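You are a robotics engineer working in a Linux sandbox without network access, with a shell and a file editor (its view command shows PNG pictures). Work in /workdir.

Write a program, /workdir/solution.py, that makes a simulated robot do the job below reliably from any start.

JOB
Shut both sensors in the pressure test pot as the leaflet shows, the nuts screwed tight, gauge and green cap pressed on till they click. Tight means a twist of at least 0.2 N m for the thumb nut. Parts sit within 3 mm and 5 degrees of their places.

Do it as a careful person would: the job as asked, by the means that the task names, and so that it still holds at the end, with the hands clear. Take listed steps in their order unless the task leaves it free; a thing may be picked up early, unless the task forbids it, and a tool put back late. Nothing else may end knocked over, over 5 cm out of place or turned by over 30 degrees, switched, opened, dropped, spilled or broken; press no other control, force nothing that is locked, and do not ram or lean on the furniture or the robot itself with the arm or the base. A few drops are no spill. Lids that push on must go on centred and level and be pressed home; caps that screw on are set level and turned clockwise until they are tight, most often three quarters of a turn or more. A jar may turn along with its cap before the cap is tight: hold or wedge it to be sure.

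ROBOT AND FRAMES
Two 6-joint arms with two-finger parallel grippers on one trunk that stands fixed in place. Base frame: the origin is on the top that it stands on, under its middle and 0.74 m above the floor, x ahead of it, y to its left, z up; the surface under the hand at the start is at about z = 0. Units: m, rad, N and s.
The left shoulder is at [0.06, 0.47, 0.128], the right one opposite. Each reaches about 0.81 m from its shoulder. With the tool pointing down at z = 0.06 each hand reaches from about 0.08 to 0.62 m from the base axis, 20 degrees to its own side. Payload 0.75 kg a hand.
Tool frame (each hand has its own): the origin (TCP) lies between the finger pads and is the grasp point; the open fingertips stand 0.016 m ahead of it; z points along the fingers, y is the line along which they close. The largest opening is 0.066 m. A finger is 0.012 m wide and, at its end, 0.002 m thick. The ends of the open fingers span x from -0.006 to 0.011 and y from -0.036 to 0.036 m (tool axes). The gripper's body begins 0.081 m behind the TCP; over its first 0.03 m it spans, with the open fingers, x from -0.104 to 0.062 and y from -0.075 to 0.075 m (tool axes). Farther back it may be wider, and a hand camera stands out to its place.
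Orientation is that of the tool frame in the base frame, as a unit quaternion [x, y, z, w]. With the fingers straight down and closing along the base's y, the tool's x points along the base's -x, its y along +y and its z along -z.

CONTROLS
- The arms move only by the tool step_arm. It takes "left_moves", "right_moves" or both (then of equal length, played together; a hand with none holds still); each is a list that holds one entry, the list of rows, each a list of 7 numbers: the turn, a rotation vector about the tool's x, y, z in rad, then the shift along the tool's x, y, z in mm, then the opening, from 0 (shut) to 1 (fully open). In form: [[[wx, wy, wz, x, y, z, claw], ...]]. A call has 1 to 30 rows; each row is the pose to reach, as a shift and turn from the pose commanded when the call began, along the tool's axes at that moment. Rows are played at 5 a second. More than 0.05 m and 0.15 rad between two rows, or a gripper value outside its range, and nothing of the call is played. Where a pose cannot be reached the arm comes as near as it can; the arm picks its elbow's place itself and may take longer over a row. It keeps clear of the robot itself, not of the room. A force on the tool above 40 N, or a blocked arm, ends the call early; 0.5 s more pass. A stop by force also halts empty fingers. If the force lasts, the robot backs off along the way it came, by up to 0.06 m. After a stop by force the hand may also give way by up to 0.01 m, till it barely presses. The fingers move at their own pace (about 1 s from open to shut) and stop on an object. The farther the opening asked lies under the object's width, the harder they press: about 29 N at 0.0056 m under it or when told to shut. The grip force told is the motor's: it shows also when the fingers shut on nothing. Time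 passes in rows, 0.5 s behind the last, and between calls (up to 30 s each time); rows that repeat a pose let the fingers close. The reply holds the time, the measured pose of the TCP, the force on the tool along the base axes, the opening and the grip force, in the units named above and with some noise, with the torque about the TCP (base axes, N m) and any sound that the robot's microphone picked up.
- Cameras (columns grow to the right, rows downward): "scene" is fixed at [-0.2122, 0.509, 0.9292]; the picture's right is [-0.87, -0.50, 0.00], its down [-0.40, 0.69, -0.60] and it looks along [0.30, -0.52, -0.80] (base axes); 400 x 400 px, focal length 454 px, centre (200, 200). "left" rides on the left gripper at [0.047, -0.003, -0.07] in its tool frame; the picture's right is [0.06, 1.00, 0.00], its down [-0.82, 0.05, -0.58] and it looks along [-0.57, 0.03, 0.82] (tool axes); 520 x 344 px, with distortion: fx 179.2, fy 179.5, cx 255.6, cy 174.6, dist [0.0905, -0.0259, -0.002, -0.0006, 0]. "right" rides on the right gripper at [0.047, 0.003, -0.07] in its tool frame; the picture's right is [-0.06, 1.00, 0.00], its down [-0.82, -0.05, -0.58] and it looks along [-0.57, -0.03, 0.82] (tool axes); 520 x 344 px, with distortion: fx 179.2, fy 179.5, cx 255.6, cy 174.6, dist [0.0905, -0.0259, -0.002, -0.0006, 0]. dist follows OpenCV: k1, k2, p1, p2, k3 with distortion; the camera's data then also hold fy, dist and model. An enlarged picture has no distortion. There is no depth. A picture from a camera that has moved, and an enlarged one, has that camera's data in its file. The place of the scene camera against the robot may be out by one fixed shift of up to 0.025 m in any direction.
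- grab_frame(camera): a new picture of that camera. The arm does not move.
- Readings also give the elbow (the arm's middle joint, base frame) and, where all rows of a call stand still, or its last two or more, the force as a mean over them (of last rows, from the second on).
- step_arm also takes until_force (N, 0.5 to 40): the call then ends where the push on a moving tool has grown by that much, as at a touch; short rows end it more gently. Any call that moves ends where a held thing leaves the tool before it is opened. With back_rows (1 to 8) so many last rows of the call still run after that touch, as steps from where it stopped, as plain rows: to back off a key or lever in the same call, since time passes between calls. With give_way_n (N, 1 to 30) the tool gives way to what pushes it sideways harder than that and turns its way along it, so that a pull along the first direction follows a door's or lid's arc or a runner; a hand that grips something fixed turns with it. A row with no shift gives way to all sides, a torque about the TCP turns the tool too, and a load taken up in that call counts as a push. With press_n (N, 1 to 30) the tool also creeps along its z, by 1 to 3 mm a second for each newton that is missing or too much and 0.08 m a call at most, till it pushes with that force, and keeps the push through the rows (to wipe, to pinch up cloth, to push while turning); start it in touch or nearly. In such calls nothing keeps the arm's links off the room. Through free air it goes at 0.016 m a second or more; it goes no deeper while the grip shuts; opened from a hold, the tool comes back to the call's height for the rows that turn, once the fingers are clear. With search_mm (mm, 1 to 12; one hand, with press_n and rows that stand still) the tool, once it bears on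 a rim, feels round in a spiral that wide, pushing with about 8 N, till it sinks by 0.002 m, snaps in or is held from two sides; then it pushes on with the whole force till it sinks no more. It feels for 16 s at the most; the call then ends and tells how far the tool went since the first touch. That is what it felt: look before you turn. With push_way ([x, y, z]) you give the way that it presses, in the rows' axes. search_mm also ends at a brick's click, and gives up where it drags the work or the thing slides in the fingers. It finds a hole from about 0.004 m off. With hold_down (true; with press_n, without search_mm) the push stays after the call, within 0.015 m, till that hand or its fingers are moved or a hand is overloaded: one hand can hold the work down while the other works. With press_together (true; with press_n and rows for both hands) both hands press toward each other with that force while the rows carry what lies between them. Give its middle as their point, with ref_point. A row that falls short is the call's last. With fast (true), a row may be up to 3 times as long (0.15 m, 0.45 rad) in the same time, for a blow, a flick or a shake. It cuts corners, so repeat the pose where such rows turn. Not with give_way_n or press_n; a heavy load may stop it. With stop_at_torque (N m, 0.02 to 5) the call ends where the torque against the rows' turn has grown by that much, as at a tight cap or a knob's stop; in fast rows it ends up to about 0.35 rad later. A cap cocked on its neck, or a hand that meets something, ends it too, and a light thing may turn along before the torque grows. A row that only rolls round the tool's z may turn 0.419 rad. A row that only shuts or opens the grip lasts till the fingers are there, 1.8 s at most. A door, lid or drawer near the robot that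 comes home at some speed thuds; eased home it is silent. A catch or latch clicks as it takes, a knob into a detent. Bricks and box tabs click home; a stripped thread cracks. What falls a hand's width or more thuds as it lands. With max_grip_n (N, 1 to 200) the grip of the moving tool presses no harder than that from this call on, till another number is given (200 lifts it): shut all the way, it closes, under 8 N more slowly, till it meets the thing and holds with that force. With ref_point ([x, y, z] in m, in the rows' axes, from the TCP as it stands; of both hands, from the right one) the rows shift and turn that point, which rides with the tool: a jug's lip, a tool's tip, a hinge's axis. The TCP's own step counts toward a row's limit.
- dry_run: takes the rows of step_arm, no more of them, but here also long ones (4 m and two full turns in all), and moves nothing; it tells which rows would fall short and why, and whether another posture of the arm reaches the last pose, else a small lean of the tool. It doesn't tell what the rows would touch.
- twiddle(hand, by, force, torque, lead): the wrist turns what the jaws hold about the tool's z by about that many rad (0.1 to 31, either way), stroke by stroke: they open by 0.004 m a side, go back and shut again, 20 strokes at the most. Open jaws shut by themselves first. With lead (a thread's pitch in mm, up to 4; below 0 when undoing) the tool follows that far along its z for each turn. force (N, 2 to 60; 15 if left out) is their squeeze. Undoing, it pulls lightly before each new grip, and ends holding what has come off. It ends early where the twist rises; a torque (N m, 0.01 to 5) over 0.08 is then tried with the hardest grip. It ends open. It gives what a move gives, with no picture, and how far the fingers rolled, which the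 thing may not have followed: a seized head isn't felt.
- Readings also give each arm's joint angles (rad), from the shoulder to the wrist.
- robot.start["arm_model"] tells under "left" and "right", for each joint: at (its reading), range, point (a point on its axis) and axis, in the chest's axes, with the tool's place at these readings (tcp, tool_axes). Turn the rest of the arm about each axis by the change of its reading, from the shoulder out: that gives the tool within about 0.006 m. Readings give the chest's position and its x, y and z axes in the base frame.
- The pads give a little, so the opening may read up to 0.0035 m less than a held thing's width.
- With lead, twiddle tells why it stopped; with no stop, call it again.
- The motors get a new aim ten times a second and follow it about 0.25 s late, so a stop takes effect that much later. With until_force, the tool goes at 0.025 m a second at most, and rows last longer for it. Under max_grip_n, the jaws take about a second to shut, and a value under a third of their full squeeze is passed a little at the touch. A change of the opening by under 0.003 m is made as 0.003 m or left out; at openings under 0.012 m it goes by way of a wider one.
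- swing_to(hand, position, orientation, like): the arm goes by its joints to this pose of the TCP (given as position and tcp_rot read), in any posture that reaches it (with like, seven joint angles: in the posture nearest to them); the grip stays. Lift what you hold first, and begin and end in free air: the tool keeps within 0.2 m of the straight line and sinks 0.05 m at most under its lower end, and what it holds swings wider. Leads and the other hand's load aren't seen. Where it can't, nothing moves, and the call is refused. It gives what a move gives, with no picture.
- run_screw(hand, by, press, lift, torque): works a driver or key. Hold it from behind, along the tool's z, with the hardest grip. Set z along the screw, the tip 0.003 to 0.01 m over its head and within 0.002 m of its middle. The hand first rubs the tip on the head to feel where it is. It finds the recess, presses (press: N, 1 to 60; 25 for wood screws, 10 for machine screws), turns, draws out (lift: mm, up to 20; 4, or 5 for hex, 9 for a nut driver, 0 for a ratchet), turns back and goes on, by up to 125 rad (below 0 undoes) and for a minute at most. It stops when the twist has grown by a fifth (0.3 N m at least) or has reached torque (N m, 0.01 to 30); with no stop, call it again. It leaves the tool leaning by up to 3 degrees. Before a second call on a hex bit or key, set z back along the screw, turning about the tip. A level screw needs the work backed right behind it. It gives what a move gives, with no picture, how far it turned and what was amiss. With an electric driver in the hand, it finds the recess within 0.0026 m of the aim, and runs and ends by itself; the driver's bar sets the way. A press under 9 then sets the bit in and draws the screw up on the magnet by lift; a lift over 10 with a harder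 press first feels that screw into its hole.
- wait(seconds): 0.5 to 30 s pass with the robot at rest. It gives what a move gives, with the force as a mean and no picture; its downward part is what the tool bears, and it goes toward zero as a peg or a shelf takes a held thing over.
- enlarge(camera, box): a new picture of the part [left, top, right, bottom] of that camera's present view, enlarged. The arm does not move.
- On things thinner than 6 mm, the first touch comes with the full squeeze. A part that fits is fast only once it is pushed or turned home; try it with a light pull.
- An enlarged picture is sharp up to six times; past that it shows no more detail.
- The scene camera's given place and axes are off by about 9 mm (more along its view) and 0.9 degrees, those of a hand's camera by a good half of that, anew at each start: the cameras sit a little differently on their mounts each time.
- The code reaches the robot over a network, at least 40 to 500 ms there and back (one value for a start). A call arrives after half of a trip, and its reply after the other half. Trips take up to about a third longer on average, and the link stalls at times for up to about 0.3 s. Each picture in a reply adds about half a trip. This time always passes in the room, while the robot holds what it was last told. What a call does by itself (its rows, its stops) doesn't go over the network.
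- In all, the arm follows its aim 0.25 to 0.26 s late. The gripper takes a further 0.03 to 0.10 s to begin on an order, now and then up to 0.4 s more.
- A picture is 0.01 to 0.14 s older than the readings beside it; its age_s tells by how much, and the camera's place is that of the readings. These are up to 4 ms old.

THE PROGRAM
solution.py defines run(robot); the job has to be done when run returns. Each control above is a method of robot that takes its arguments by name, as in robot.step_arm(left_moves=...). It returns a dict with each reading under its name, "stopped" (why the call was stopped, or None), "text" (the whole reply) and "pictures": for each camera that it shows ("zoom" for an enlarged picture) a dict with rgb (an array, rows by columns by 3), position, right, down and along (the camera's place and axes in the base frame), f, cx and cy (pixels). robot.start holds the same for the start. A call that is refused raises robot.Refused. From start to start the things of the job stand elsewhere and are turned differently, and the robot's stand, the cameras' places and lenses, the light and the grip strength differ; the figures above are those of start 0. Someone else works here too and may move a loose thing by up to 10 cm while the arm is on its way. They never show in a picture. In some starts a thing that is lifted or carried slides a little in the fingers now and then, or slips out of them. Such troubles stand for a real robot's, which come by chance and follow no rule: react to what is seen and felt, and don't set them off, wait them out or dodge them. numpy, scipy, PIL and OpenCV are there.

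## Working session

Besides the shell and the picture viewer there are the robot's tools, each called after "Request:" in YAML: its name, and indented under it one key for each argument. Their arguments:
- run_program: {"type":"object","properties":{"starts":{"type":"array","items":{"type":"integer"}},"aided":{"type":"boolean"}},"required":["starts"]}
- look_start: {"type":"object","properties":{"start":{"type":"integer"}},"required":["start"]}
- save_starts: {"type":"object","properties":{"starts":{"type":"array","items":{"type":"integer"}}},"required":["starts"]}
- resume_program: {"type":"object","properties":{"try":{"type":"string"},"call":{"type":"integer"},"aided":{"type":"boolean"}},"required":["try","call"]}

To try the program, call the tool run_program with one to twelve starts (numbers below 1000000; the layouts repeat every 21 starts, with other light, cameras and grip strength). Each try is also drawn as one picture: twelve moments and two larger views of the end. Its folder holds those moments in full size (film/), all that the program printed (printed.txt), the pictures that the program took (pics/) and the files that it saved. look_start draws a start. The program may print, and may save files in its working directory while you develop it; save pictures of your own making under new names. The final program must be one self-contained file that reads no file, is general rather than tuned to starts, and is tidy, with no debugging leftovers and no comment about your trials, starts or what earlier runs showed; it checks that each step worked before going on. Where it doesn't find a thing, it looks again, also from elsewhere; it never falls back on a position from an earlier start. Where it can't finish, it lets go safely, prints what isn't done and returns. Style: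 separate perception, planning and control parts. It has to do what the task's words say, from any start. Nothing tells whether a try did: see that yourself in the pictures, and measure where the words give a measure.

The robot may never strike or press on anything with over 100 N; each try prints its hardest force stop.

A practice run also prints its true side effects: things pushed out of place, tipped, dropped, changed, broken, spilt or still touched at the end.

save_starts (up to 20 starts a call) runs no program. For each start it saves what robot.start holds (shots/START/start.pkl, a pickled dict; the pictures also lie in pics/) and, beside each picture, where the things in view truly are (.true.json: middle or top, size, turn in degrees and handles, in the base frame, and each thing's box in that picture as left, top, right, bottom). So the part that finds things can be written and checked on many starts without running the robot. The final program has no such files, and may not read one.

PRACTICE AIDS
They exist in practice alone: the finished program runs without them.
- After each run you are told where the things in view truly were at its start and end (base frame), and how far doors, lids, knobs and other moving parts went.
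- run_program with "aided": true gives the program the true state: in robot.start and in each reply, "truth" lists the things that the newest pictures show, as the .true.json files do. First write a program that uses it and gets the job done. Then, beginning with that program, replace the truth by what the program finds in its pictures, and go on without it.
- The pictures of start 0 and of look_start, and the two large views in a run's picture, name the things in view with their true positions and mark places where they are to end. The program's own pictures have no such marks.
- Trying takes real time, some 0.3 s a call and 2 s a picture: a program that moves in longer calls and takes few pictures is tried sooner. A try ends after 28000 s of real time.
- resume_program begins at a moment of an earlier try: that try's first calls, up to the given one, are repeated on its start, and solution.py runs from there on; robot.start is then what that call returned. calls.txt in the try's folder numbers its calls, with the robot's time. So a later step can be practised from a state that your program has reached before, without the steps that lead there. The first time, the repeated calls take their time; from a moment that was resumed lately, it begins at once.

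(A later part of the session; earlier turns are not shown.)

```bash
cd /workdir && cat src/d_finder.py; cat dev_head.py dev_tail.py mk.sh x.py
```

```text
# ======================================================================
# Perception: finding parts on the table by their colour and footprint.
# ======================================================================

# Each colour's range against the table: lightness, red against green, blue against green.
COLOURS = {
    'table': ((-0.5, -0.035, -0.05), (0.4, 0.04, 0.04)),
    'grey': ((-0.65, -0.09, 0.055), (1, 0.02, 0.25)),
    'white': ((0.02, -0.09, 0.055), (1, 0.02, 0.25)),
    'black': ((-3, -0.12, -0.1), (-0.62, 0.13, 0.28)),
    'red': ((-2, 0.5, -0.25), (0.5, 2, 0.3)),
    'blue': ((-2, -2, 0.35), (0.6, -0.25, 2)),
    'green': ((-2, -2, -2), (0.4, -0.25, -0.1)),
    'yellow': ((-2, -0.05, -2), (0.8, 0.4, -0.3)),
    'glass': ((-0.8, -0.33, 0.0), (0.3, -0.055, 0.17)),
    'wood': ((-1.1, 0.08, -0.3), (0.3, 0.27, 0.0)),
}


class Footprint:
    """How a part looks from above: a patch of colour at a height, with none of it beyond `margin`.

    `size` is a ring's two radii, or a rectangle's two sides if it has `yaws`. Its
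    `marks` are spots of a skin that tell how it is turned. It is sought up to `slant` from straight down."""

    CELL = 2.5

    def __init__(self, colour, height, size, margin, yaws=0, marks=None, slant=50):
        self.colour, self.height, self.marks, self.slant = colour, height, marks, slant
        self.yaws = np.arange(max(yaws, 1)) * np.pi / max(yaws, 1)
        extent = int(((np.hypot(*size) / 2 if yaws else size[1]) + margin + 12) / self.CELL)
        x, y = np.meshgrid(*[np.arange(-extent, extent + 1) * self.CELL] * 2)
        self.stencils = []
        for yaw in self.yaws:
            if yaws:
                beyond = np.maximum(np.abs(x * np.cos(yaw) + y * np.sin(yaw)) - size[0] / 2,
                                    np.abs(y * np.cos(yaw) - x * np.sin(yaw)) - size[1] / 2)
            else:
                beyond = np.maximum(np.hypot(x, y) - size[1], size[0] - np.hypot(x, y))
            masks = beyond <= 0, (beyond > margin) & (beyond < margin + 9)
            self.stencils.append([(mask / mask.sum()).astype(np.float32) for mask in masks])


FOOTPRINTS = {
    'base': Footprint('grey', 14, (-1, 72), 5, marks=('brass', [INLET + 20 * UP])),
    'lid': Footprint('blue', 13, (16, 71), 5, marks=('hole', [rod + 13.2 * UP for rod in RODS])),
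    'barrel': Footprint('glass', 45, (38, 54), 26),
    'upper seal': Footprint('red', 6, (45.5, 54), 4),
    'lower seal': Footprint('black', 12, (45.5, 52.5), 4),
    'cradle': Footprint('yellow', 14, (74, 42), 6, yaws=18),
    'gauge': Footprint('white', 48, (-1, 21), 3, slant=42),
    'sensor': Footprint('black', 27, (62, 12), 6, yaws=18, slant=35),
    'nut': Footprint('yellow', 10, (4, 12), 6, slant=42),
    'cap': Footprint('green', 9, (-1, 6), 6, slant=42),
}
FEET = {'lower seal': 9.0, 'gauge': 5.0, 'sensor': 4.0}
STOCK = ['base', 'lid', 'upper seal', 'lower seal', 'cradle', 'barrel', 'gauge', 'sensor 1', 'sensor 2',
         'nut 1', 'nut 2', 'nut 3', 'cap']


class Overlook:
    """What a whole picture shows of the table."""

    RANGE = 420.0
    COARSE = 4

    def __init__(self, belief, view):
        self.view, self.camera = view, belief.where(view.frame)
        self.height = self.camera[2, 3]
        tone = view.tone[::self.COARSE, ::self.COARSE]
        rows, columns = np.indices(tone.shape[:2])
        rays = view.rays(np.c_[columns.ravel(), rows.ravel()] * float(self.COARSE))
        depth = cast(belief.blockers(), self.camera, rays)[0]
        rays = rays @ self.camera[:3, :3].T
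        ground = self.camera[:3, 3] - rays * self.height / np.minimum(rays[:, 2:], -1e-3)
        near = np.isinf(depth) & (np.abs(ground[:, :2] - (180, 0)) < (200, 420)).all(axis=1)
        self.table = np.median(tone.reshape(-1, 3)[near if near.sum() > 200 else np.isinf(depth)], axis=0)
        tops = np.where(np.isinf(depth), 0, self.height + rays[:, 2] * np.minimum(depth, 1e4))
        tops = cv2.dilate(tops.reshape(rows.shape).astype(np.float32), np.ones((3, 3)))
        self.tops = cv2.resize(tops, tuple(view.size), interpolation=cv2.INTER_NEAREST)

    def mask(self, colour):
        low, high = COLOURS[colour]
        return np.all((self.view.tone > self.table + low) & (self.view.tone < self.table + high), axis=2)

    def read(self, image, points):
        """The image at these points, and whether nothing known hides them."""
        local = apply(inverse(self.camera), points)
        pixels = self.view.pixels(local)
        shown = (local[..., 2] > 20) & self.view.holds(pixels, 1) & (sample(self.tops, pixels) <= points[..., 2] + 1)
        return sample(image.astype(np.float32), pixels) * shown, shown.astype(np.float32)

    def is_steep(self, points, slant):
        """Whether these points are seen within `slant` degrees of straight down."""
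        return np.linalg.norm(points[..., :2] - self.camera[:2, 3], axis=-1) < np.tan(slant * DEG) * self.height

    def candidates(self, footprint, foot):
        """The poses at which the picture best matches a footprint, with their scores."""
        steps = np.arange(-self.RANGE, self.RANGE, footprint.CELL)
        x, y = np.meshgrid(steps, steps)
        points = np.dstack([x + self.camera[0, 3], y + self.camera[1, 3], np.full_like(x, footprint.height)])
        coloured, shown = self.read(self.mask(footprint.colour), points)
        ground = self.read(self.mask('table') | (self.mask('wood') & bool(foot)), points)[0]
        scores = []
        for patch, border in footprint.stencils:
            inside, seen, outside, bare, rim = (
                cv2.filter2D(image, -1, stencil, borderType=cv2.BORDER_CONSTANT) for image, stencil in
                ((coloured, patch), (shown, patch), (coloured, border), (ground, border), (shown, border)))
            scores.append((inside / np.maximum(seen, 0.7) - outside / np.maximum(rim, 0.3))
                          * (rim > 0.4) * (bare > 0.45 * rim))
        best = np.max(scores, axis=0) * self.is_steep(points, footprint.slant)
        peaks = np.argwhere((best > 0.35) & (best == cv2.dilate(best, np.ones((9, 9)))))
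        found = [(best[i, j], pose((*points[i, j, :2], foot))
                  @ turn(z=footprint.yaws[np.argmax([score[i, j] for score in scores])])) for i, j in peaks]
        return sorted(found, key=lambda candidate: -candidate[0])[:5]

    def turned_to_marks(self, T, skin, spots):
        """The pose turned so that the spots fall where the picture shows that skin best, or None."""
        poses = [T @ turn(z=angle) for angle in np.radians(np.arange(0, 360, 1.5))]
        strength = (self.view.tone - self.table) @ SKIN_WEIGHTS[SKIN_NUMBER[skin], :3]
        pixels = self.view.pixels(np.array([apply(inverse(self.camera) @ turned, spots) for turned in poses]))
        shown = self.view.holds(pixels) & (sample(self.tops, pixels) <= 1)
        values = sample(cv2.GaussianBlur(strength, (0, 0), 0.8), pixels)
        if shown.mean() < 0.4:
            return None
        scores = ((values - np.median(values[shown])) * shown).sum(axis=1) / len(spots)
        return poses[np.argmax(scores)] if scores.max() > 0.2 else None

    def leaflet_votes(self, poses):
        """How well the leaflet's white face, with table around it, fits each of these poses."""
        face = [(x, -97 + 131 * up, 265 * up) for x in np.linspace(-195, 195, 7) for up in (0.05, 0.3, 0.6, 0.9)]
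        around = [(x, -115, 0) for x in np.linspace(-195, 195, 7)]
        around += [(x, -97 + 131 * up, 265 * up) for x in (-228, 228) for up in (0.05, 0.2, 0.4, 0.6)]
        points = np.einsum('nij,kj->nki', poses[:, :3, :3], face + around) + poses[:, None, :3, 3]
        white, table, free = self.mask('grey'), self.mask('table'), self.tops < 1
        images = (1.5 * white - 1.5 * table - 0.5) * free, (1.2 * table - 0.8 * white) * free
        return np.concatenate([self.read(images[0], some[:, :len(face)])[0].sum(axis=1)
                               + self.read(images[1], some[:, len(face):])[0].sum(axis=1)
                               for some in np.array_split(points, len(points) // 20000 + 1)])


class Finder:
    """Enters parts into the belief when they are first seen, and drops those that other views deny."""

    def __init__(self, belief, eyes):
        self.belief, self.eyes = belief, eyes
        self.votes = {}
        self.first_doubts = belief.cov.copy()

    def missing(self, names=STOCK):
        return [name for name in names if name not in self.belief.parts or self.votes[name] < 2]

    def distrust(self, name):
        """From now on the part counts as missing until it is seen again."""
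        self.votes[name] = min(self.votes.get(name, 0), 1)
        self.eyes.denied.discard(name)

    def take_stock(self, view, names=STOCK):
        """Checks the parts that are known against a whole picture, and seeks those that are not."""
        belief, overlook = self.belief, Overlook(self.belief, view)
        for name in [name for name in STOCK if name in belief.parts]:
            fit = Fit(belief, view, name)
            if self.eyes.good(fit):
                fit.accept()
                self.votes[name] += 1
            elif fit.count >= 20 and fit.share < 0.3 and overlook.is_steep(belief.where(name)[:3, 3], 45) and name in names:
                self.votes[name] -= 1
                if self.votes[name] <= 0:
                    del belief.parts[name]
        overlook = Overlook(belief, view)
        for name in names:
            if name not in belief.parts and (kind_of(name) != 'sensor' or 'holder' in belief.parts):
                if self.seek(overlook, name):
                    self.votes[name] = 1
                    overlook = Overlook(belief, view)
        if 'gauge' in belief.parts and 'holder' not in belief.parts:
            self.seek_holder(overlook)

    def review(self, views):
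        """Goes through the pictures again from the present estimate: large first corrections leave errors."""
        belief = self.belief
        belief.cov = np.pad(self.first_doubts, (0, len(belief.cov) - len(self.first_doubts)))
        for name in belief.parts:
            T, foot = belief.where(name), FEET.get(kind_of(name), 0.0)
            upright = pose((*T[:2, 3], foot if T[2, 3] > foot - 6 else 0.0)) @ turn(z=bearing(T[:3, 0]))
            belief.put(name, upright, spread((0.2, 0.2, 3), (10, 10, 0.4)))
        for view in self.recalled(views):
            for name in sorted(belief.parts, key=lambda name: -self.votes[name]):
                self.eyes.confirm(view, name, near=True)

    def recalled(self, views):
        """These pictures, each with the arms believed to stand as they did then."""
        belief = self.belief
        joints, openings = dict(belief.joints), belief.openings
        for view in views + [None]:
            for hand in HANDS:
                belief.move_joints(hand, (view.joints if view else joints)[hand])
            belief.openings = dict(view.openings) if view else openings
            if view:
                yield view

    def seek(self, overlook, name):
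        belief, footprint = self.belief, FOOTPRINTS[kind_of(name)]
        for _, T in overlook.candidates(footprint, FEET.get(kind_of(name), 0.0)):
            if self.try_at(overlook, name, T, footprint) and self.has_room(name):
                return self.eyes.confirm(overlook.view, name) or not belief.parts.pop(name)
            belief.parts.pop(name, None)
        return False

    def has_room(self, name):
        """Whether the part is apart from the robot and from the other parts."""
        belief, T = self.belief, self.belief.where(name)
        others = [other for other in belief.parts if other not in (name, 'holder', 'leaflet')]
        bodies = MAST + [belief.limbs(hand, belief.joints[hand])[0] for hand in HANDS]
        bodies += [(belief.where(other), belief.parts[other]) for other in others]
        return all(gap_between(T, belief.parts[name], *body, 1.0) > -2 for body in bodies)

    def try_at(self, overlook, name, T, footprint):
        """Enters the part at about T if its outline is there."""
        belief, view = self.belief, overlook.view
        doubt = spread((0.2, 0.2, 5), (30, 30, 4 if T[2, 3] else 0.4))
        for slack in (5.0, 2.0):
            belief.put(name, T, doubt)
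            cov = belief.cov.copy()
            belief.tie(view.frame, name, slack)
            fit = Fit(belief, view, name)
            T = T @ step_pose(fit.step * (0, 0, 1, 1, 1, 0))
            belief.cov = cov
            if footprint.marks and slack > 2:
                T = overlook.turned_to_marks(T, *footprint.marks)
            if T is None or fit.count < 12:
                return False
        if not self.eyes.good(fit) or (footprint.marks and fit.marked < 0.4):
            return False
        belief.put(name, T, doubt)
        belief.tie(view.frame, name, 2.0)
        return True

    def seek_holder(self, overlook):
        """Enters the wooden holder and the sensors, which stand in it beside the gauge."""
        belief = self.belief
        backs = [(x - 46, y, 29) for x in (-57, -47, -15, -5) for y in (-17, 17)]
        T = overlook.turned_to_marks(belief.where('gauge'), 'black', backs)
        if T is None or not overlook.is_steep(T[:3, 3], 42):
            return
        places = {'holder': shift(-46, 0, -5), 'sensor 1': shift(-77, 17, -1), 'sensor 2': shift(-77, -17, -1)}
        for name, place in places.items():
            belief.put(name, inverse(belief.where('gauge')) @ T @ place, spread((0.2, 0.2, 3), (1.5, 3, 1)), 'gauge')
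            belief.attach(name, None)
        found = all(self.eyes.confirm(overlook.view, name) for name in ('sensor 1', 'sensor 2'))
        for name in places:
            self.votes[name] = 1
            if not found:
                del belief.parts[name]

    def place_leaflet(self, views):
        """Enters the leaflet where these pictures agree that it is; the last one shows it best."""
        grid = itertools.product(np.arange(-330, 640, 25), np.arange(-300, 301, 25), np.radians(np.arange(-40, 41, 10)))
        steps = np.array([(x, y, yaw + np.copysign(np.pi / 2, 150 - x)) for x, y, yaw in grid if abs(x - 150) > 220])
        overlooks = [Overlook(self.belief, view) for view in self.recalled(views)]
        for _ in range(2):
            poses = np.array([shift(x, y) @ turn(z=yaw) for x, y, yaw in steps])
            votes = sum(overlook.leaflet_votes(poses) for overlook in overlooks)
            steps = steps[np.argmax(votes)] + list(itertools.product(
                np.arange(-24, 25, 6), np.arange(-40, 41, 10), np.radians(np.arange(-10, 11, 2))))
        if votes.max() > 15:
            self.belief.put('leaflet', poses[np.argmax(votes)], spread((0.3, 0.3, 3), (25, 8, 1)))
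            self.eyes.confirm(views[-1], 'leaflet')


# ---------------------------------------------------------------- dev harness (not part of the final program)
import pickle, time, os, traceback
np.set_printoptions(precision=2,suppress=True,linewidth=170)
DM=np.array([1/DEG]*3+[1]*3)
TN={'test pot base':'base','lower seal':'lower seal','upper seal':'upper seal','sensor cradle':'cradle','clear barrel':'barrel','pot lid':'lid','thumb nut':'nut','pressure gauge':'gauge','inlet cap':'cap','finished sensor':'sensor','sensor holder':'holder','leaflet':'leaflet'}
def truth_pose(t):
    c=np.array(t['centre'])*1000
    T=shift(c[0],c[1],t['foot_top_z'][0]*1000)@turn(z=t['yaw']*DEG)
    return T@shift(y=15) if TN[t['name']]=='base' else T
class Logged:
    def __init__(s,robot,n=0):
        s._r=robot; s.t=0; s.start=robot.start; s.n=n; s.log=[]; s.truth=list(robot.start.get('truth') or []); s.last=s.truth; s.Refused=robot.Refused
    def __getattr__(s,k):
        f=getattr(s._r,k)
        def call(**kw):
            s.n+=1
            r=f(**kw); s.t=r.get('t',s.t)
            if r.get('truth'): s.truth+=r['truth']; s.last=r['truth']
            q=dict(r); q['pictures']={c:{a:b for a,b in p.items() if a!='rgb'} for c,p in (r.get('pictures') or {}).items()}
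            s.log.append((s.n,k,kw,q))
            if r.get('stopped') and 'torque grew' not in r['stopped']: print('STOPPED',r['stopped'][:110])
            if r.get('heard'): say('HEARD',r['heard'])
            return r
        return call
def patch(cls,name):
    def deco(fn):
        orig=getattr(cls,name)
        setattr(cls,name,lambda self,*a,**k: fn(orig,self,*a,**k))
    return deco

# ---------------------------------------------------------------- dev reporting
ROBOT=None; LOG=None; _print=print
def say(*a):
    _print('[%d|%.0fs]'%(ROBOT.n,ROBOT.t),*a,file=LOG,flush=True)
def print(*a):
    say(*a); _print('[%d]'%ROBOT.n,*a)
def truth_for(B,name):
    c=[t for t in ROBOT.last if TN.get(t['name'])==kind_of(name)]
    if not c: return {}
    mid=apply(B.where(name),SHAPES[kind_of(name)].middle)
    t=min(c,key=lambda t:length(np.array(t['centre'])*1000-mid))
    return {k:v for k,v in t.items() if k in('centre','tilt','yaw','foot_top_z')}
FITS=[]
@patch(Eyes,'good')
def _(orig,self,fit):
    ok=orig(self,fit); FITS.append((fit,ok)); return ok
def show_fits(tag,names):
    last={f.name:(f,ok) for f,ok in FITS}
    say(tag,' '.join('%s%s:%d/%.2f/%.0f'%('' if ok else '!',n,f.count,f.share,f.surprise) for n,(f,ok) in last.items() if n in names or (f.count>=20 and not ok and f.share<0.3)))
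    if FITS:
        im=np.clip(FITS[0][0].view.colour,0,255).astype(np.uint8)
        for n,(f,ok) in last.items():
            if hasattr(f,'outline'):
                for p,a in zip(f.outline.pixels,f.agreeing): cv2.circle(im,tuple(np.round(p*16).astype(int)),14,((0,255,0) if ok else (255,255,0)) if a else (255,0,255),-1,cv2.LINE_AA,4)
        cv2.imwrite('fit_%03d.jpg'%ROBOT.n,im[...,::-1])
@patch(Eyes,'look')
def _(orig,self,camera,*names):
    FITS.clear(); seen=orig(self,camera,*names); show_fits('  look '+camera,names); return seen
@patch(Finder,'take_stock')
def _(orig,self,view,*a):
    FITS.clear(); orig(self,view,*a); show_fits('  stock '+view.camera,()); say('  votes',{n:v for n,v in self.votes.items() if n in self.belief.parts})
@patch(Arm,'settle')
def _(orig,self,T,within,*a,**k):
    n=ROBOT.n; r=orig(self,T,within,*a,**k); o,an=self.miss(T,FINGERTIP)
    if not r: say('  settle',within,r,'tries',ROBOT.n-n,o,'%.2f deg'%(an/DEG))
    return r
@patch(Arm,'approach')
def _(orig,self,T,beyond=0.0,free=True):
    r=orig(self,T,beyond,free)
    if beyond:
        for n in self.belief.carried_by(self.hand): say('  peck',n,JOB.offset(n),'F',self.reply[self.hand+'_contact_force'])
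    return r
@patch(Arm,'push')
def _(orig,self,T,force,point):
    r=orig(self,T,force,point); o,an=self.miss(T,point)
    say('  push',force,[JOB.offset(n) for n in self.belief.carried_by(self.hand)],'miss',o,'%.2f deg'%(an/DEG),'F',self.reply[self.hand+'_contact_force'],self.heard); return r
@patch(Job,'pick')
def _(orig,self,name,plan,seat):
    hand,grasp,place=plan; T=self.belief.where(name)@grasp
    say('pick',name,hand,'at',T[:3,3],'lean %.0f'%((np.pi-tilt_of(T))/DEG),'to',place[:3,3])
    arm=orig(self,name,plan,seat)
    say('held: width %.1f'%arm.width,'vs plan',step_of(grasp@self.belief.mean[name])*DM); return arm
@patch(Job,'tamp')
def _(orig,self,name):
    print('tamp',name,self.offset(name),'%.1f'%(tilt_of(self.belief.between('base',name))/DEG)); orig(self,name); say('tamped',self.offset(name))
@patch(Job,'inspect')
def _(orig,self,arm,name):
    B=self.belief; before=B.between('base',name)
    try: orig(self,arm,name)
    finally: say('inspect',name,self.offset(name),'tilt %.2f'%(tilt_of(B.between('base',name))/DEG),'change',step_of(inverse(before)@B.between('base',name))*DM)
@patch(Job,'release')
def _(orig,self,arm,name,*a):
    say('release',name,name!='base' and self.offset(name),'F',arm.reply[arm.hand+'_contact_force']); return orig(self,arm,name,*a)
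@patch(Job,'stroke')
def _(orig,self,arm,name,low,angle,*a,**k):
    k0=len(ROBOT.log); B=self.belief; b0=B.where('base')
    try: return orig(self,arm,name,low,angle,*a,**k)
    finally:
        rs=[r for n,kind,kw,r in ROBOT.log[k0:] if 'stop_at_torque' in kw]
        if rs: r=rs[-1]; say('stroke',name,arm.hand,'low %.1f by %.2f turned %.2f'%(low,angle,arm.chain.handed*r[arm.hand+'_joint angles'][6]-low),'w %.1f'%(r[arm.hand+'_gripper_width']*1e3),'Tz',r[arm.hand+'_ft_torque'][2],'stop' if r['stopped'] else '','gap %.2f'%self.gap_under(name),'pot',(step_of(inverse(b0)@B.where('base'))*DM)[2:5],'lid tilt %.1f'%(tilt_of(B.between('base','lid'))/DEG))
@patch(Job,'attempt')
def _(orig,self,step,name):
    B=self.belief; checkpoint(self,'%02d'%len(self.steps)); say('=====',self.steps[0][0])
    try: orig(self,step,name)
    finally:
        finish(self,False)
        if name=='base': say('DONE? base',B.where(name)[:3,3],truth_for(B,name))
        elif name in B.parts: say('DONE?',name,self.offset(name),'tilt %.1f'%(tilt_of(B.between('base',name))/DEG),'yaw %.1f'%(bearing(B.between('base',name)[:3,0])/DEG),'truth',truth_for(B,name))
@patch(Job,'survey')
def _(orig,self):
    if self.finder is None:
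        orig(self); report(self)
def report(job):
    B=job.belief; out=[]
    for n in B.parts:
        c=[truth_pose(t) for t in ROBOT.truth[::-1] if TN.get(t['name'])==kind_of(n)]
        if c: out.append('%s %s'%(n,np.round((B.where(n)-min(c,key=lambda T:length(T[:3,3]-B.where(n)[:3,3])))[:3,3],0)))
    say('errors',' '.join(out))
    for h in HANDS: say('  ',h,B.mean[h+' joints']/DEG,'cam',step_of(inverse(B.mounts[h])@B.mean[h+' camera'])*DM,'fr',job.arms[h].friction.state.T[0]*1e3,job.arms[h].friction.state.T[1])
def checkpoint(job,tag):
    B=job.belief
    st=dict(n=ROBOT.n,belief={k:v for k,v in B.__dict__.items() if k not in('chains','parts','cache')},parts=list(B.parts),start={k:v for k,v in FIRST.items()},
            arms={h:dict(command=a.command,opening=a.opening,fs=a.friction.state,fc=a.friction.cov) for h,a in job.arms.items()},
            extra={k:v for k,v in job.__dict__.items() if k not in('belief','eyes','arms','robot','finder','steps')},left=len(job.steps),votes=job.finder.votes)
    pickle.dump(st,open('cp_%s.pkl'%tag.replace(' ','_'),'wb')); say('CHECKPOINT',tag)
def begin(robot,resume=None):
    global ROBOT,FIRST,LOG,JOB
    LOG=open('log.txt','w'); ROBOT=Logged(robot); FIRST=robot.start
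    if not resume:
        JOB=Job(ROBOT); return JOB
    st=pickle.load(open(resume,'rb')); FIRST=ROBOT.start=st['start']; ROBOT.n=st['n']
    JOB=job=Job(ROBOT); B=job.belief; B.__dict__.update(st['belief']); B.parts={n:SHAPES[kind_of(n)] for n in st['parts']}; job.__dict__.update(st['extra'])
    job.finder=Finder(B,job.eyes); job.finder.votes=st.get('votes') or {n:3 for n in B.parts}; job.steps=job.steps[-st.get('left',0):]
    for h,a in job.arms.items():
        d=st['arms'][h]; a.command,a.opening,a.friction.state,a.friction.cov=d['command'],d['opening'],d['fs'],d['fc']
    return job
@patch(Job,'recover')
def _(orig,self,name):
    say('recover',name,'believed',self.belief.where(name)[:3,3],self.belief.parents[name],'truth',[(t['centre'],t['tilt']) for t in ROBOT.last if TN.get(t['name'])==kind_of(name)]); orig(self,name)
def finish(job,rep=True):
    if rep: report(job)
    pickle.dump(ROBOT.log,open('log.pkl','wb'))
def full(job):
    try:
        try: job.do()
        except (Trouble,ROBOT.Refused) as t: print('Giving up:',t); say(*[l.strip() for l in traceback.format_exc().split('\n') if 'File' in l][-5:])
        job.retire()
        print('Not done: %d steps from %s'%(len(job.steps),job.steps[0][0]) if job.steps else 'The pot is shut.')
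    except Exception: print(traceback.format_exc()[-400:]); say(traceback.format_exc())
    finish(job)
#!/bin/bash
# mk.sh experiment.py : builds solution.py = src + dev harness + experiment
cd /workdir; cat src/*.py dev_head.py dev_tail.py $1 > solution.py; python3 -c "import solution"
def run(robot): full(begin(robot))
```

```bash
cd /workdir && for s in 15 5 12; do echo "=== $s"; grep -v '\]   look\|votes\|stock\|errors\|\]    left\|\]    right\|stroke' runs/044_start$s/log.txt | cut -c1-220 | tail -42; done
```

```text
=== 15
[67|138s] DONE? lower seal [-0.48  0.32 -1.97] tilt 1.8 yaw 90.0 truth {'centre': [0.202, 0.019, 0.017], 'yaw': -80.0, 'tilt': 0, 'foot_top_z': [0.014, 0.02]}
[67|138s] CHECKPOINT 20
[67|138s] ===== put in the cradle
[67|138s] pick cradle left at [ 45.68 321.39  27.38] lean 17 to [100. 175.   0.]
[80|164s] held: width 6.2 vs plan [ 3.65 20.03  0.29 -6.12  1.03 -0.09]
[85|175s] Trouble: the left hand meets something
[85|175s] recover cradle believed [100.37 173.36   8.66] left truth [([0.1, 0.174, 0.018], 3)]
[90|181s] DONE? cradle [-159.52  -94.47   32.43] tilt 0.7 yaw -92.5 truth {'centre': [0.101, 0.175, 0.067], 'yaw': -1.0, 'tilt': 3, 'foot_top_z': [0.056, 0.079]}
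[90|181s]  line 2237, in _
    try: orig(self,step,name)
         ~~~~^^^^^^^^^^^^^^^^
  File "solution.py", line 1700, in attempt
    return step(name)
  File "solution.py", line 1875, in place
    place = self.carry_over(arm, name)
  File "solution.py", line 1896, in carry_over
    planned = belief.where('base') @ self.places[name]
                                     ~~~~~~~~~~~^^^^^^
KeyError: 'cradle'

[90|181s] Traceback (most recent call last):
  File "solution.py", line 2278, in full
    try: job.do()
         ~~~~~~^^
  File "solution.py", line 1694, in do
    self.attempt(*self.steps[0][1:])
    ~~~~~~~~~~~~^^^^^^^^^^^^^^^^^^^^
  File "solution.py", line 2161, in <lambda>
    setattr(cls,name,lambda self,*a,**k: fn(orig,self,*a,**k))
                                         ~~^^^^^^^^^^^^^^^^^^
  File "solution.py", line 2237, in _
    try: orig(self,step,name)
         ~~~~^^^^^^^^^^^^^^^^
  File "solution.py", line 1700, in attempt
    return step(name)
  File "solution.py", line 1875, in place
    place = self.carry_over(arm, name)
  File "solution.py", line 1896, in carry_over
    planned = belief.where('base') @ self.places[name]
                                     ~~~~~~~~~~~^^^^^^
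KeyError: 'cradle'

=== 5
[199|373s] inspect upper seal [-0.31 -0.51  3.71] tilt 0.33 change [ 0.04 -0.18  0.05 -0.74 -0.09 -0.32]
[199|373s] release upper seal [-0.31 -0.51  3.71] F [0.4, 0.0, -0.7]
[203|378s] DONE? upper seal [-0.33 -0.7   0.12] tilt 0.3 yaw 60.0 truth {'centre': [0.249, -0.005, 0.109], 'yaw': -152.0, 'tilt': 0, 'foot_top_z': [0.105, 0.113]}
[203|378s] CHECKPOINT 15
[203|378s] ===== put in the lid
[203|378s] pick lid right at [ 225.68 -207.87   31.87] lean 15 to [246.45  -5.21 107.11]
[217|407s] held: width 20.2 vs plan [ 0.04  0.03 -1.79  0.13  1.07 -0.81]
[220|413s] inspect lid [ 1.9   0.54 30.12] tilt 0.82 change [-0.05  0.16  0.03  0.33 -0.65  0.99]
[224|418s] inspect lid [-1.34 -0.79 24.09] tilt 0.21 change [ 0.    0.    0.06  0.16 -0.61 -0.32]
[228|428s]   peck lid [-0.07 -0.47 13.35] F [-1.0, -3.2, -8.6]
[231|430s] inspect lid [ 0.13 -0.51 -0.2 ] tilt 0.11 change [-0.08  0.05 -0.09 -0.29 -0.53 -0.07]
[231|430s] release lid [ 0.13 -0.51 -0.2 ] F [3.5, 4.5, -0.5]
[235|434s] DONE? lid [ 0.34 -0.34 -0.08] tilt 0.2 yaw 120.0 truth {'centre': [0.249, -0.005, 0.126], 'yaw': -103.0, 'tilt': 0, 'foot_top_z': [0.108, 0.143]}
[235|434s] CHECKPOINT 14
[235|434s] ===== put on nut 1
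[235|434s] pick nut 1 right at [ 337.27 -343.98   17.91] lean 15 to [306.8  -19.78 120.14]
[248|459s] held: width 23.8 vs plan [-2.55  0.74 -0.18 -0.56  0.8  -0.12]
[251|465s] inspect nut 1 [ 0.92 -0.43 29.6 ] tilt 0.10 change [ 0.14 -0.28 -0.02  0.57  0.18  0.85]
[256|472s] inspect nut 1 [-0.6   1.04 15.93] tilt 0.47 change [ 0.29 -0.16  0.03  0.53  0.18  0.11]
[259|480s]   peck nut 1 [-0.34  0.13  5.69] F [1.7, 0.9, 0.4]
[261|480s] inspect nut 1 [0.05 0.23 5.72] tilt 0.20 change [-0.17  0.04  0.05 -0.01 -0.4   0.03]
[261|480s] release nut 1 [0.05 0.23 5.72] F [1.7, 0.9, 0.4]
[265|484s] DONE? nut 1 [0.16 0.47 5.72] tilt 0.6 yaw 105.0 truth {'centre': [0.31, -0.02, 0.134], 'yaw': -119.0, 'tilt': 0, 'foot_top_z': [0.127, 0.142]}
[265|484s] CHECKPOINT 13
[265|484s] ===== run down nut 1
[294|551s] Trouble: the right hand meets something
[294|551s] recover nut 1 believed [307.72 -20.23 124.22] base truth [([0.127, -0.361, 0.008], 0), ([0.311, -0.02, 0.133], 0), ([0.182, -0.36, 0.008], 0)]
[332|618s] DONE? nut 1 [-0.17  0.56  0.73] tilt 0.7 yaw 105.0 truth {'centre': [0.311, -0.021, 0.129], 'yaw': -155.0, 'tilt': 0, 'foot_top_z': [0.122, 0.137]}
[332|618s] CHECKPOINT 12
[332|618s] ===== put on nut 2
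[332|618s] pick nut 2 right at [ 124.99 -352.24   16.32] lean 30 to [230.2   53.02 120.14]
[337|632s] Trouble: the nut 2 is not where it was
[337|632s] recover nut 2 believed [ 122.32 -362.2     0.47] None truth [([0.053, -0.362, 0.008], 0), ([0.311, -0.021, 0.129], 0), ([0.182, -0.36, 0.008], 0)]
[344|646s] Trouble: no hand can bring the nut 2 to its place
[344|646s] recover nut 2 believed [  48.48 -363.15   -0.04] None truth [([0.053, -0.362, 0.008], 0), ([0.311, -0.021, 0.129], 0), ([0.182, -0.36, 0.008], 0)]
[350|668s] Trouble: no hand can bring the nut 2 to its place
[350|668s] recover nut 2 believed [  48.16 -362.64   -0.12] None truth [([0.053, -0.362, 0.008], 0), ([0.311, -0.021, 0.129], 0), ([0.182, -0.36, 0.008], 0)]
[356|691s] Trouble: no hand can bring the nut 2 to its place
[356|691s] DONE? nut 2 [ 446.94  -77.4  -122.1 ] tilt 0.2 yaw 103.8 truth {'centre': [0.053, -0.362, 0.008], 'yaw': -106.0, 'tilt': 0, 'foot_top_z': [0.0, 0.015]}
[356|691s] Giving up: no hand can bring the nut 2 to its place
[356|691s] File "solution.py", line 2161, in <lambda> File "solution.py", line 2237, in _ File "solution.py", line 1700, in attempt File "solution.py", line 1873, in place File "solution.py", line 1811, in fetch
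[361|722s] Not done: 12 steps from put on nut 2
=== 12
[369|628s] inspect nut 1 [ 1.25  1.06 25.83] tilt 0.65 change [ 0.25 -0.21  0.1  -0.68  0.1  -0.03]
[373|632s] inspect nut 1 [-2.3  -0.66 17.58] tilt 1.89 change [ 1.25 -1.51  0.12  0.22 -3.03  2.  ]
[375|637s]   peck nut 1 [-2.22  0.14  7.73] F [0.9, -6.4, 2.0]
[376|640s]   peck nut 1 [-0.09  1.34  7.49] F [-0.8, -0.4, 1.6]
[379|641s] inspect nut 1 [-0.41  0.05 11.22] tilt 2.71 change [ 2.37  1.33  1.84  1.53 -1.12 -1.35]
[381|647s]   peck nut 1 [-0.06  0.14  6.39] F [-1.1, 1.3, -4.8]
[383|647s] inspect nut 1 [1.85 0.39 6.7 ] tilt 1.60 change [-0.61 -1.41 -0.33 -0.26  1.91  0.32]
[383|647s] release nut 1 [1.85 0.39 6.7 ] F [-1.1, 1.3, -4.8]
[387|651s] DONE? nut 1 [0.67 0.21 5.84] tilt 0.4 yaw -90.0 truth {'centre': [0.089, 0.008, 0.134], 'yaw': 122.0, 'tilt': 0, 'foot_top_z': [0.127, 0.142]}
[387|651s] CHECKPOINT 13
[387|651s] ===== run down nut 1
[462|771s] DONE? nut 1 [0.64 0.4  0.86] tilt 0.8 yaw -90.0 truth {'centre': [0.087, 0.018, 0.129], 'yaw': 110.0, 'tilt': 0, 'foot_top_z': [0.122, 0.137]}
[462|771s] CHECKPOINT 12
[462|771s] ===== put on nut 2
[462|771s] pick nut 2 left at [ 86.11 330.47  16.12] lean 30 to [160.77 -55.44 121.1 ]
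[474|790s] held: width 23.7 vs plan [ 1.9  -0.14  0.11 -0.21  1.9  -2.74]
[478|801s] inspect nut 2 [ 1.88  0.45 29.94] tilt 1.60 change [-1.33 -0.14  0.04  0.01 -0.11  4.01]
[482|806s] inspect nut 2 [ 2.34  0.86 16.3 ] tilt 1.07 change [-0.25 -0.76  0.06  0.86 -0.34 -0.44]
[487|817s]   peck nut 2 [-0.28 -0.56  6.02] F [-3.4, 4.0, -5.4]
[489|817s] inspect nut 2 [ 0.08 -0.2   5.77] tilt 0.28 change [-0.11 -0.2  -0.05  0.51 -0.   -0.26]
[489|817s] release nut 2 [ 0.08 -0.2   5.77] F [-3.4, 4.0, -5.4]
[493|820s] DONE? nut 2 [-0.01 -0.54  5.87] tilt 2.0 yaw 45.0 truth {'centre': [0.164, -0.057, 0.134], 'yaw': -141.0, 'tilt': 0, 'foot_top_z': [0.127, 0.142]}
[493|820s] CHECKPOINT 11
[493|820s] ===== run down nut 2
[551|932s] DONE? nut 2 [-0.5  -0.27  0.77] tilt 0.7 yaw 45.0 truth {'centre': [0.164, -0.058, 0.129], 'yaw': -126.0, 'tilt': 0, 'foot_top_z': [0.121, 0.136]}
[551|932s] CHECKPOINT 10
[551|932s] ===== put on nut 3
[551|932s] pick nut 3 left at [135.2  363.22  18.02] lean 22 to [189.44  46.98 121.14]
[559|950s] Trouble: the left hand cannot reach
[559|950s] recover nut 3 believed [130.75 370.75   0.82] None truth [([0.129, 0.369, 0.008], 0), ([0.164, -0.058, 0.129], 0), ([0.087, 0.018, 0.129], 0)]
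[568|962s] pick nut 3 left at [135.19 363.32  17.13] lean 22 to [189.4   46.95 121.13]
[574|972s] Trouble: the left hand cannot reach
[574|972s] recover nut 3 believed [130.73 370.74  -0.1 ] None truth [([0.129, 0.369, 0.008], 0), ([0.164, -0.058, 0.129], 0), ([0.087, 0.018, 0.129], 0)]
[583|984s] pick nut 3 left at [135.4  363.38  17.12] lean 22 to [189.36  46.93 121.13]
[589|994s] Trouble: the left hand cannot reach
[589|994s] recover nut 3 believed [130.98 370.74  -0.17] None truth [([0.129, 0.369, 0.008], 0), ([0.164, -0.058, 0.129], 0), ([0.087, 0.018, 0.129], 0)]
[598|1006s] pick nut 3 left at [135.01 363.26  17.12] lean 22 to [189.33  46.91 121.14]
[601|1013s] Trouble: the left hand cannot reach
[601|1013s] DONE? nut 3 [ 296.45  142.94 -121.3 ] tilt 0.0 yaw -74.5 truth {'centre': [0.129, 0.369, 0.008], 'yaw': 74.0, 'tilt': 0, 'foot_top_z': [0.0, 0.015]}
[601|1013s] Giving up: the left hand cannot reach
[601|1013s] File "solution.py", line 1603, in go File "solution.py", line 1599, in travel File "solution.py", line 1585, in follow File "solution.py", line 1559, in play File "solution.py", line 1574, in play_poses
[606|1026s] Not done: 10 steps from put on nut 3
```

```bash
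cd /workdir && cat calls.py | head -30; python3 calls.py 044_start15 left 76 90 | cut -c1-200; python3 calls.py 044_start5 right 286 296 | cut -c1-200
```

```text
import pickle,sys,numpy as np
np.set_printoptions(precision=3,suppress=True,linewidth=200)
run,hand,a,b=sys.argv[1],sys.argv[2],int(sys.argv[3]),int(sys.argv[4])
L=pickle.load(open('runs/%s/log.pkl'%run,'rb'))
for n,k,kw,r in L:
    if a<=n<=b:
        o={x:y for x,y in kw.items() if 'moves' not in x}
        mv=[x for x in kw if 'moves' in x]
        if hand+'_position' in r:
            print(n,k,mv and (mv[0],len(kw[mv[0]][0])),o,'p',np.round(np.array(r[hand+'_position'])*1e3,1),'q',np.array(r[hand+'_joint angles'])[[0,1,3,4,5,6]],'F',r[hand+'_contact_force'],'T',r[hand+'_ft_torque'],'w',r[hand+'_gripper_width'],(r.get('stopped') or '')[:60])
            if len(sys.argv)>5 and mv: print(np.array(kw[mv[0]][0])); print(r['text'][:int(sys.argv[5])])
        else: print(n,k,o)
76 step_arm ('left_moves', 5) {} p [ 48.7 319.5  36.3] q [ 1.548 -0.244  2.569  0.084  1.091  0.29 ] F [-0.6, 2.1, -1.2] T [0.04, -0.02, -0.01] w 0.0154 
77 step_arm ('left_moves', 7) {} p [ 48.2 319.5  27.9] q [ 1.553 -0.22   2.585  0.084  1.047  0.293] F [-0.9, 1.5, -0.7] T [0.01, -0.03, 0.01] w 0.0154 
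78 step_arm ('left_moves', 1) {'max_grip_n': 200} p [ 48.2 319.3  28. ] q [ 1.553 -0.22   2.585  0.084  1.047  0.291] F [-0.7, 2.2, -0.4] T [-0.02, -0.01, 0.0] w 0.0062 
79 step_arm ('left_moves', 7) {} p [ 47.5 318.5  58.3] q [ 1.555 -0.309  2.531  0.08   1.19   0.312] F [-0.5, -5.6, -7.5] T [-0.06, 0.08, 0.09] w 0.0062 
80 enlarge {'camera': 'left', 'box': [117, 44, 405, 234]}
81 step_arm ('left_moves', 15) {} p [112.4 176.5  53.7] q [1.077 0.213 2.054 0.503 1.311 0.817] F [-0.1, -3.2, -1.0] T [0.14, 0.08, -0.07] w 0.0062 
82 enlarge {'camera': 'left', 'box': [116, 58, 395, 242]}
83 step_arm ('left_moves', 7) {} p [110.7 176.9  36.9] q [1.075 0.248 2.077 0.522 1.26  0.784] F [-1.3, 2.7, -2.0] T [-0.11, -0.18, 0.03] w 0.0062 
84 step_arm ('left_moves', 7) {} p [110.7 174.1  32.5] q [1.072 0.264 2.075 0.539 1.248 0.768] F [-0.1, 0.6, 5.1] T [-0.06, 0.36, 0.05] w 0.0062 
85 step_arm ('left_moves', 7) {} p [111.4 174.6  32.5] q [1.07  0.265 2.075 0.536 1.248 0.764] F [2.6, -1.2, 10.9] T [0.17, 0.37, -0.12] w 0.0062 
86 step_arm ('left_moves', 2) {} p [111.3 174.5  32.7] q [1.072 0.264 2.075 0.536 1.248 0.766] F [-1.5, 2.2, 1.0] T [-0.09, -0.05, 0.12] w 0.0062 
87 enlarge {'camera': 'left', 'box': [117, 59, 394, 242]}
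88 step_arm ('left_moves', 6) {} p [112.6 174.4  56.8] q [1.072 0.206 2.053 0.518 1.312 0.812] F [-1.0, 0.7, -1.5] T [-0.04, -0.13, 0.06] w 0.0062 
89 step_arm ('left_moves', 6) {} p [113.6 175.   81.3] q [1.07  0.154 2.025 0.503 1.377 0.852] F [-0.2, 0.2, -1.2] T [0.0, -0.1, -0.04] w 0.0062 
90 step_arm ('right_moves', 2) {} p [113.6 175.   81.3] q [1.072 0.154 2.025 0.503 1.377 0.852] F [0.5, -0.6, 0.0] T [0.01, -0.07, -0.06] w 0.0062 
286 step_arm ('right_moves', 7) {} p [309.1 -17.7 144.6] q [ 1.061  0.581  0.995  0.017  1.555 -2.702] F [-1.7, -3.3, -3.5] T [0.21, -0.1, 0.02] w 0.0328 
287 step_arm ('right_moves', 7) {} p [308.7 -16.8 145.3] q [ 1.063  0.578  0.998  0.016  1.55  -2.7  ] F [-2.9, -4.3, -2.8] T [0.19, -0.04, -0.02] w 0.0328 
288 step_arm ('right_moves', 8) {'stop_at_torque': 0.15, 'max_grip_n': 12} p [307.6 -17.2 145.4] q [ 1.063  0.578  0.998  0.017  1.555 -0.003] F [-4.4, -7.6, -2.4] T [0.21, -0.11, 0.08] w 0.0238 
289 step_arm ('right_moves', 7) {'stop_at_torque': 0.15, 'max_grip_n': 12} p [307.7 -16.1 145.2] q [1.063 0.579 0.998 0.019 1.548 2.684] F [-2.8, -4.8, -2.9] T [0.14, -0.05, 0.01] w 0.0235 
290 step_arm ('right_moves', 1) {} p [307.4 -16.9 145.6] q [1.063 0.579 0.997 0.019 1.555 2.695] F [-3.5, -8.3, -3.7] T [0.23, -0.08, 0.04] w 0.0325 
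291 enlarge {'camera': 'left', 'box': [125, 23, 358, 177]}
292 step_arm ('right_moves', 8) {} p [307.9 -16.8 146.2] q [1.063 0.579 0.995 0.017 1.555 0.01 ] F [-1.1, -2.6, -1.5] T [-0.02, 0.02, 0.03] w 0.0325 
293 step_arm ('right_moves', 7) {} p [308.2 -16.4 146.5] q [ 1.063  0.579  0.993  0.017  1.553 -2.684] F [0.4, 2.9, -0.1] T [-0.12, -0.01, -0.01] w 0.0325 
294 step_arm ('right_moves', 7) {} p [306.  -13.2 156.9] q [ 1.068  0.567  0.979  0.021  1.559 -2.695] F [0.4, 3.5, 10.3] T [-0.12, -0.1, -0.09] w 0.0325 
295 step_arm ('left_moves', 2) {} p [306.  -13.2 157. ] q [ 1.068  0.567  0.979  0.021  1.559 -2.695] F [0.3, 2.1, 7.3] T [-0.11, 0.01, -0.02] w 0.0325 
296 step_arm ('right_moves', 2) {} p [306.  -13.1 158.7] q [ 1.068  0.567  0.972  0.021  1.562 -2.695] F [-4.6, -7.0, -3.6] T [0.21, -0.04, -0.05] w 0.0325 
```

```bash
cd /workdir && ls runs/044_start5 | head -20; ls runs/044_start5/film; ls runs/ | tail -20; grep -n "stroke" runs/044_start5/log.txt | cut -c1-200
```

```text
calls.txt
cp_12.pkl
cp_13.pkl
cp_14.pkl
cp_15.pkl
cp_16.pkl
cp_17.pkl
cp_18.pkl
cp_19.pkl
cp_20.pkl
cp_21.pkl
cp_22.pkl
film
film.png
fit_006.jpg
fit_008.jpg
fit_010.jpg
fit_012.jpg
fit_014.jpg
fit_016.jpg
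00_0s.png
01_31s.png
02_68s.png
03_97s.png
04_127s.png
05_181s.png
06_229s.png
07_321s.png
08_397s.png
09_494s.png
10_684s.png
11_722s.png
038_start1
038_start2
038_start3
039_start1
039_start2
039_start3
039_start4
039_start5
039_start6
039_start7
039_start8
040_start2
041_start2
042_start2
043_start2
044_start12
044_start15
044_start3
044_start5
rp
196:[281|523s] stroke nut 1 right low -2.7 by 5.40 turned 5.39 w 22.7 Tz 0.05  gap 5.26 pot [-0.13  0.09  0.41] lid tilt 0.2
198:[291|544s] stroke nut 1 right low -2.7 by 5.40 turned 5.38 w 23.5 Tz 0.01  gap 4.38 pot [ 0.03 -0.28  0.08] lid tilt 0.2
206:[310|574s] stroke nut 1 right low -2.7 by 5.40 turned 5.38 w 24.4 Tz 0.03  gap 3.54 pot [-0.32  0.37  0.22] lid tilt 0.2
208:[317|588s] stroke nut 1 right low -2.7 by 5.40 turned 5.40 w 24.1 Tz 0.06  gap 2.66 pot [-0.05  0.06  0.06] lid tilt 0.2
210:[324|601s] stroke nut 1 right low -2.7 by 5.40 turned 5.38 w 22.7 Tz 0.03  gap 1.86 pot [0.07 0.09 0.21] lid tilt 0.2
212:[331|615s] stroke nut 1 right low -2.7 by 5.40 turned 5.38 w 23.0 Tz 0.02  gap 1.01 pot [0.03 0.12 0.11] lid tilt 0.2
```

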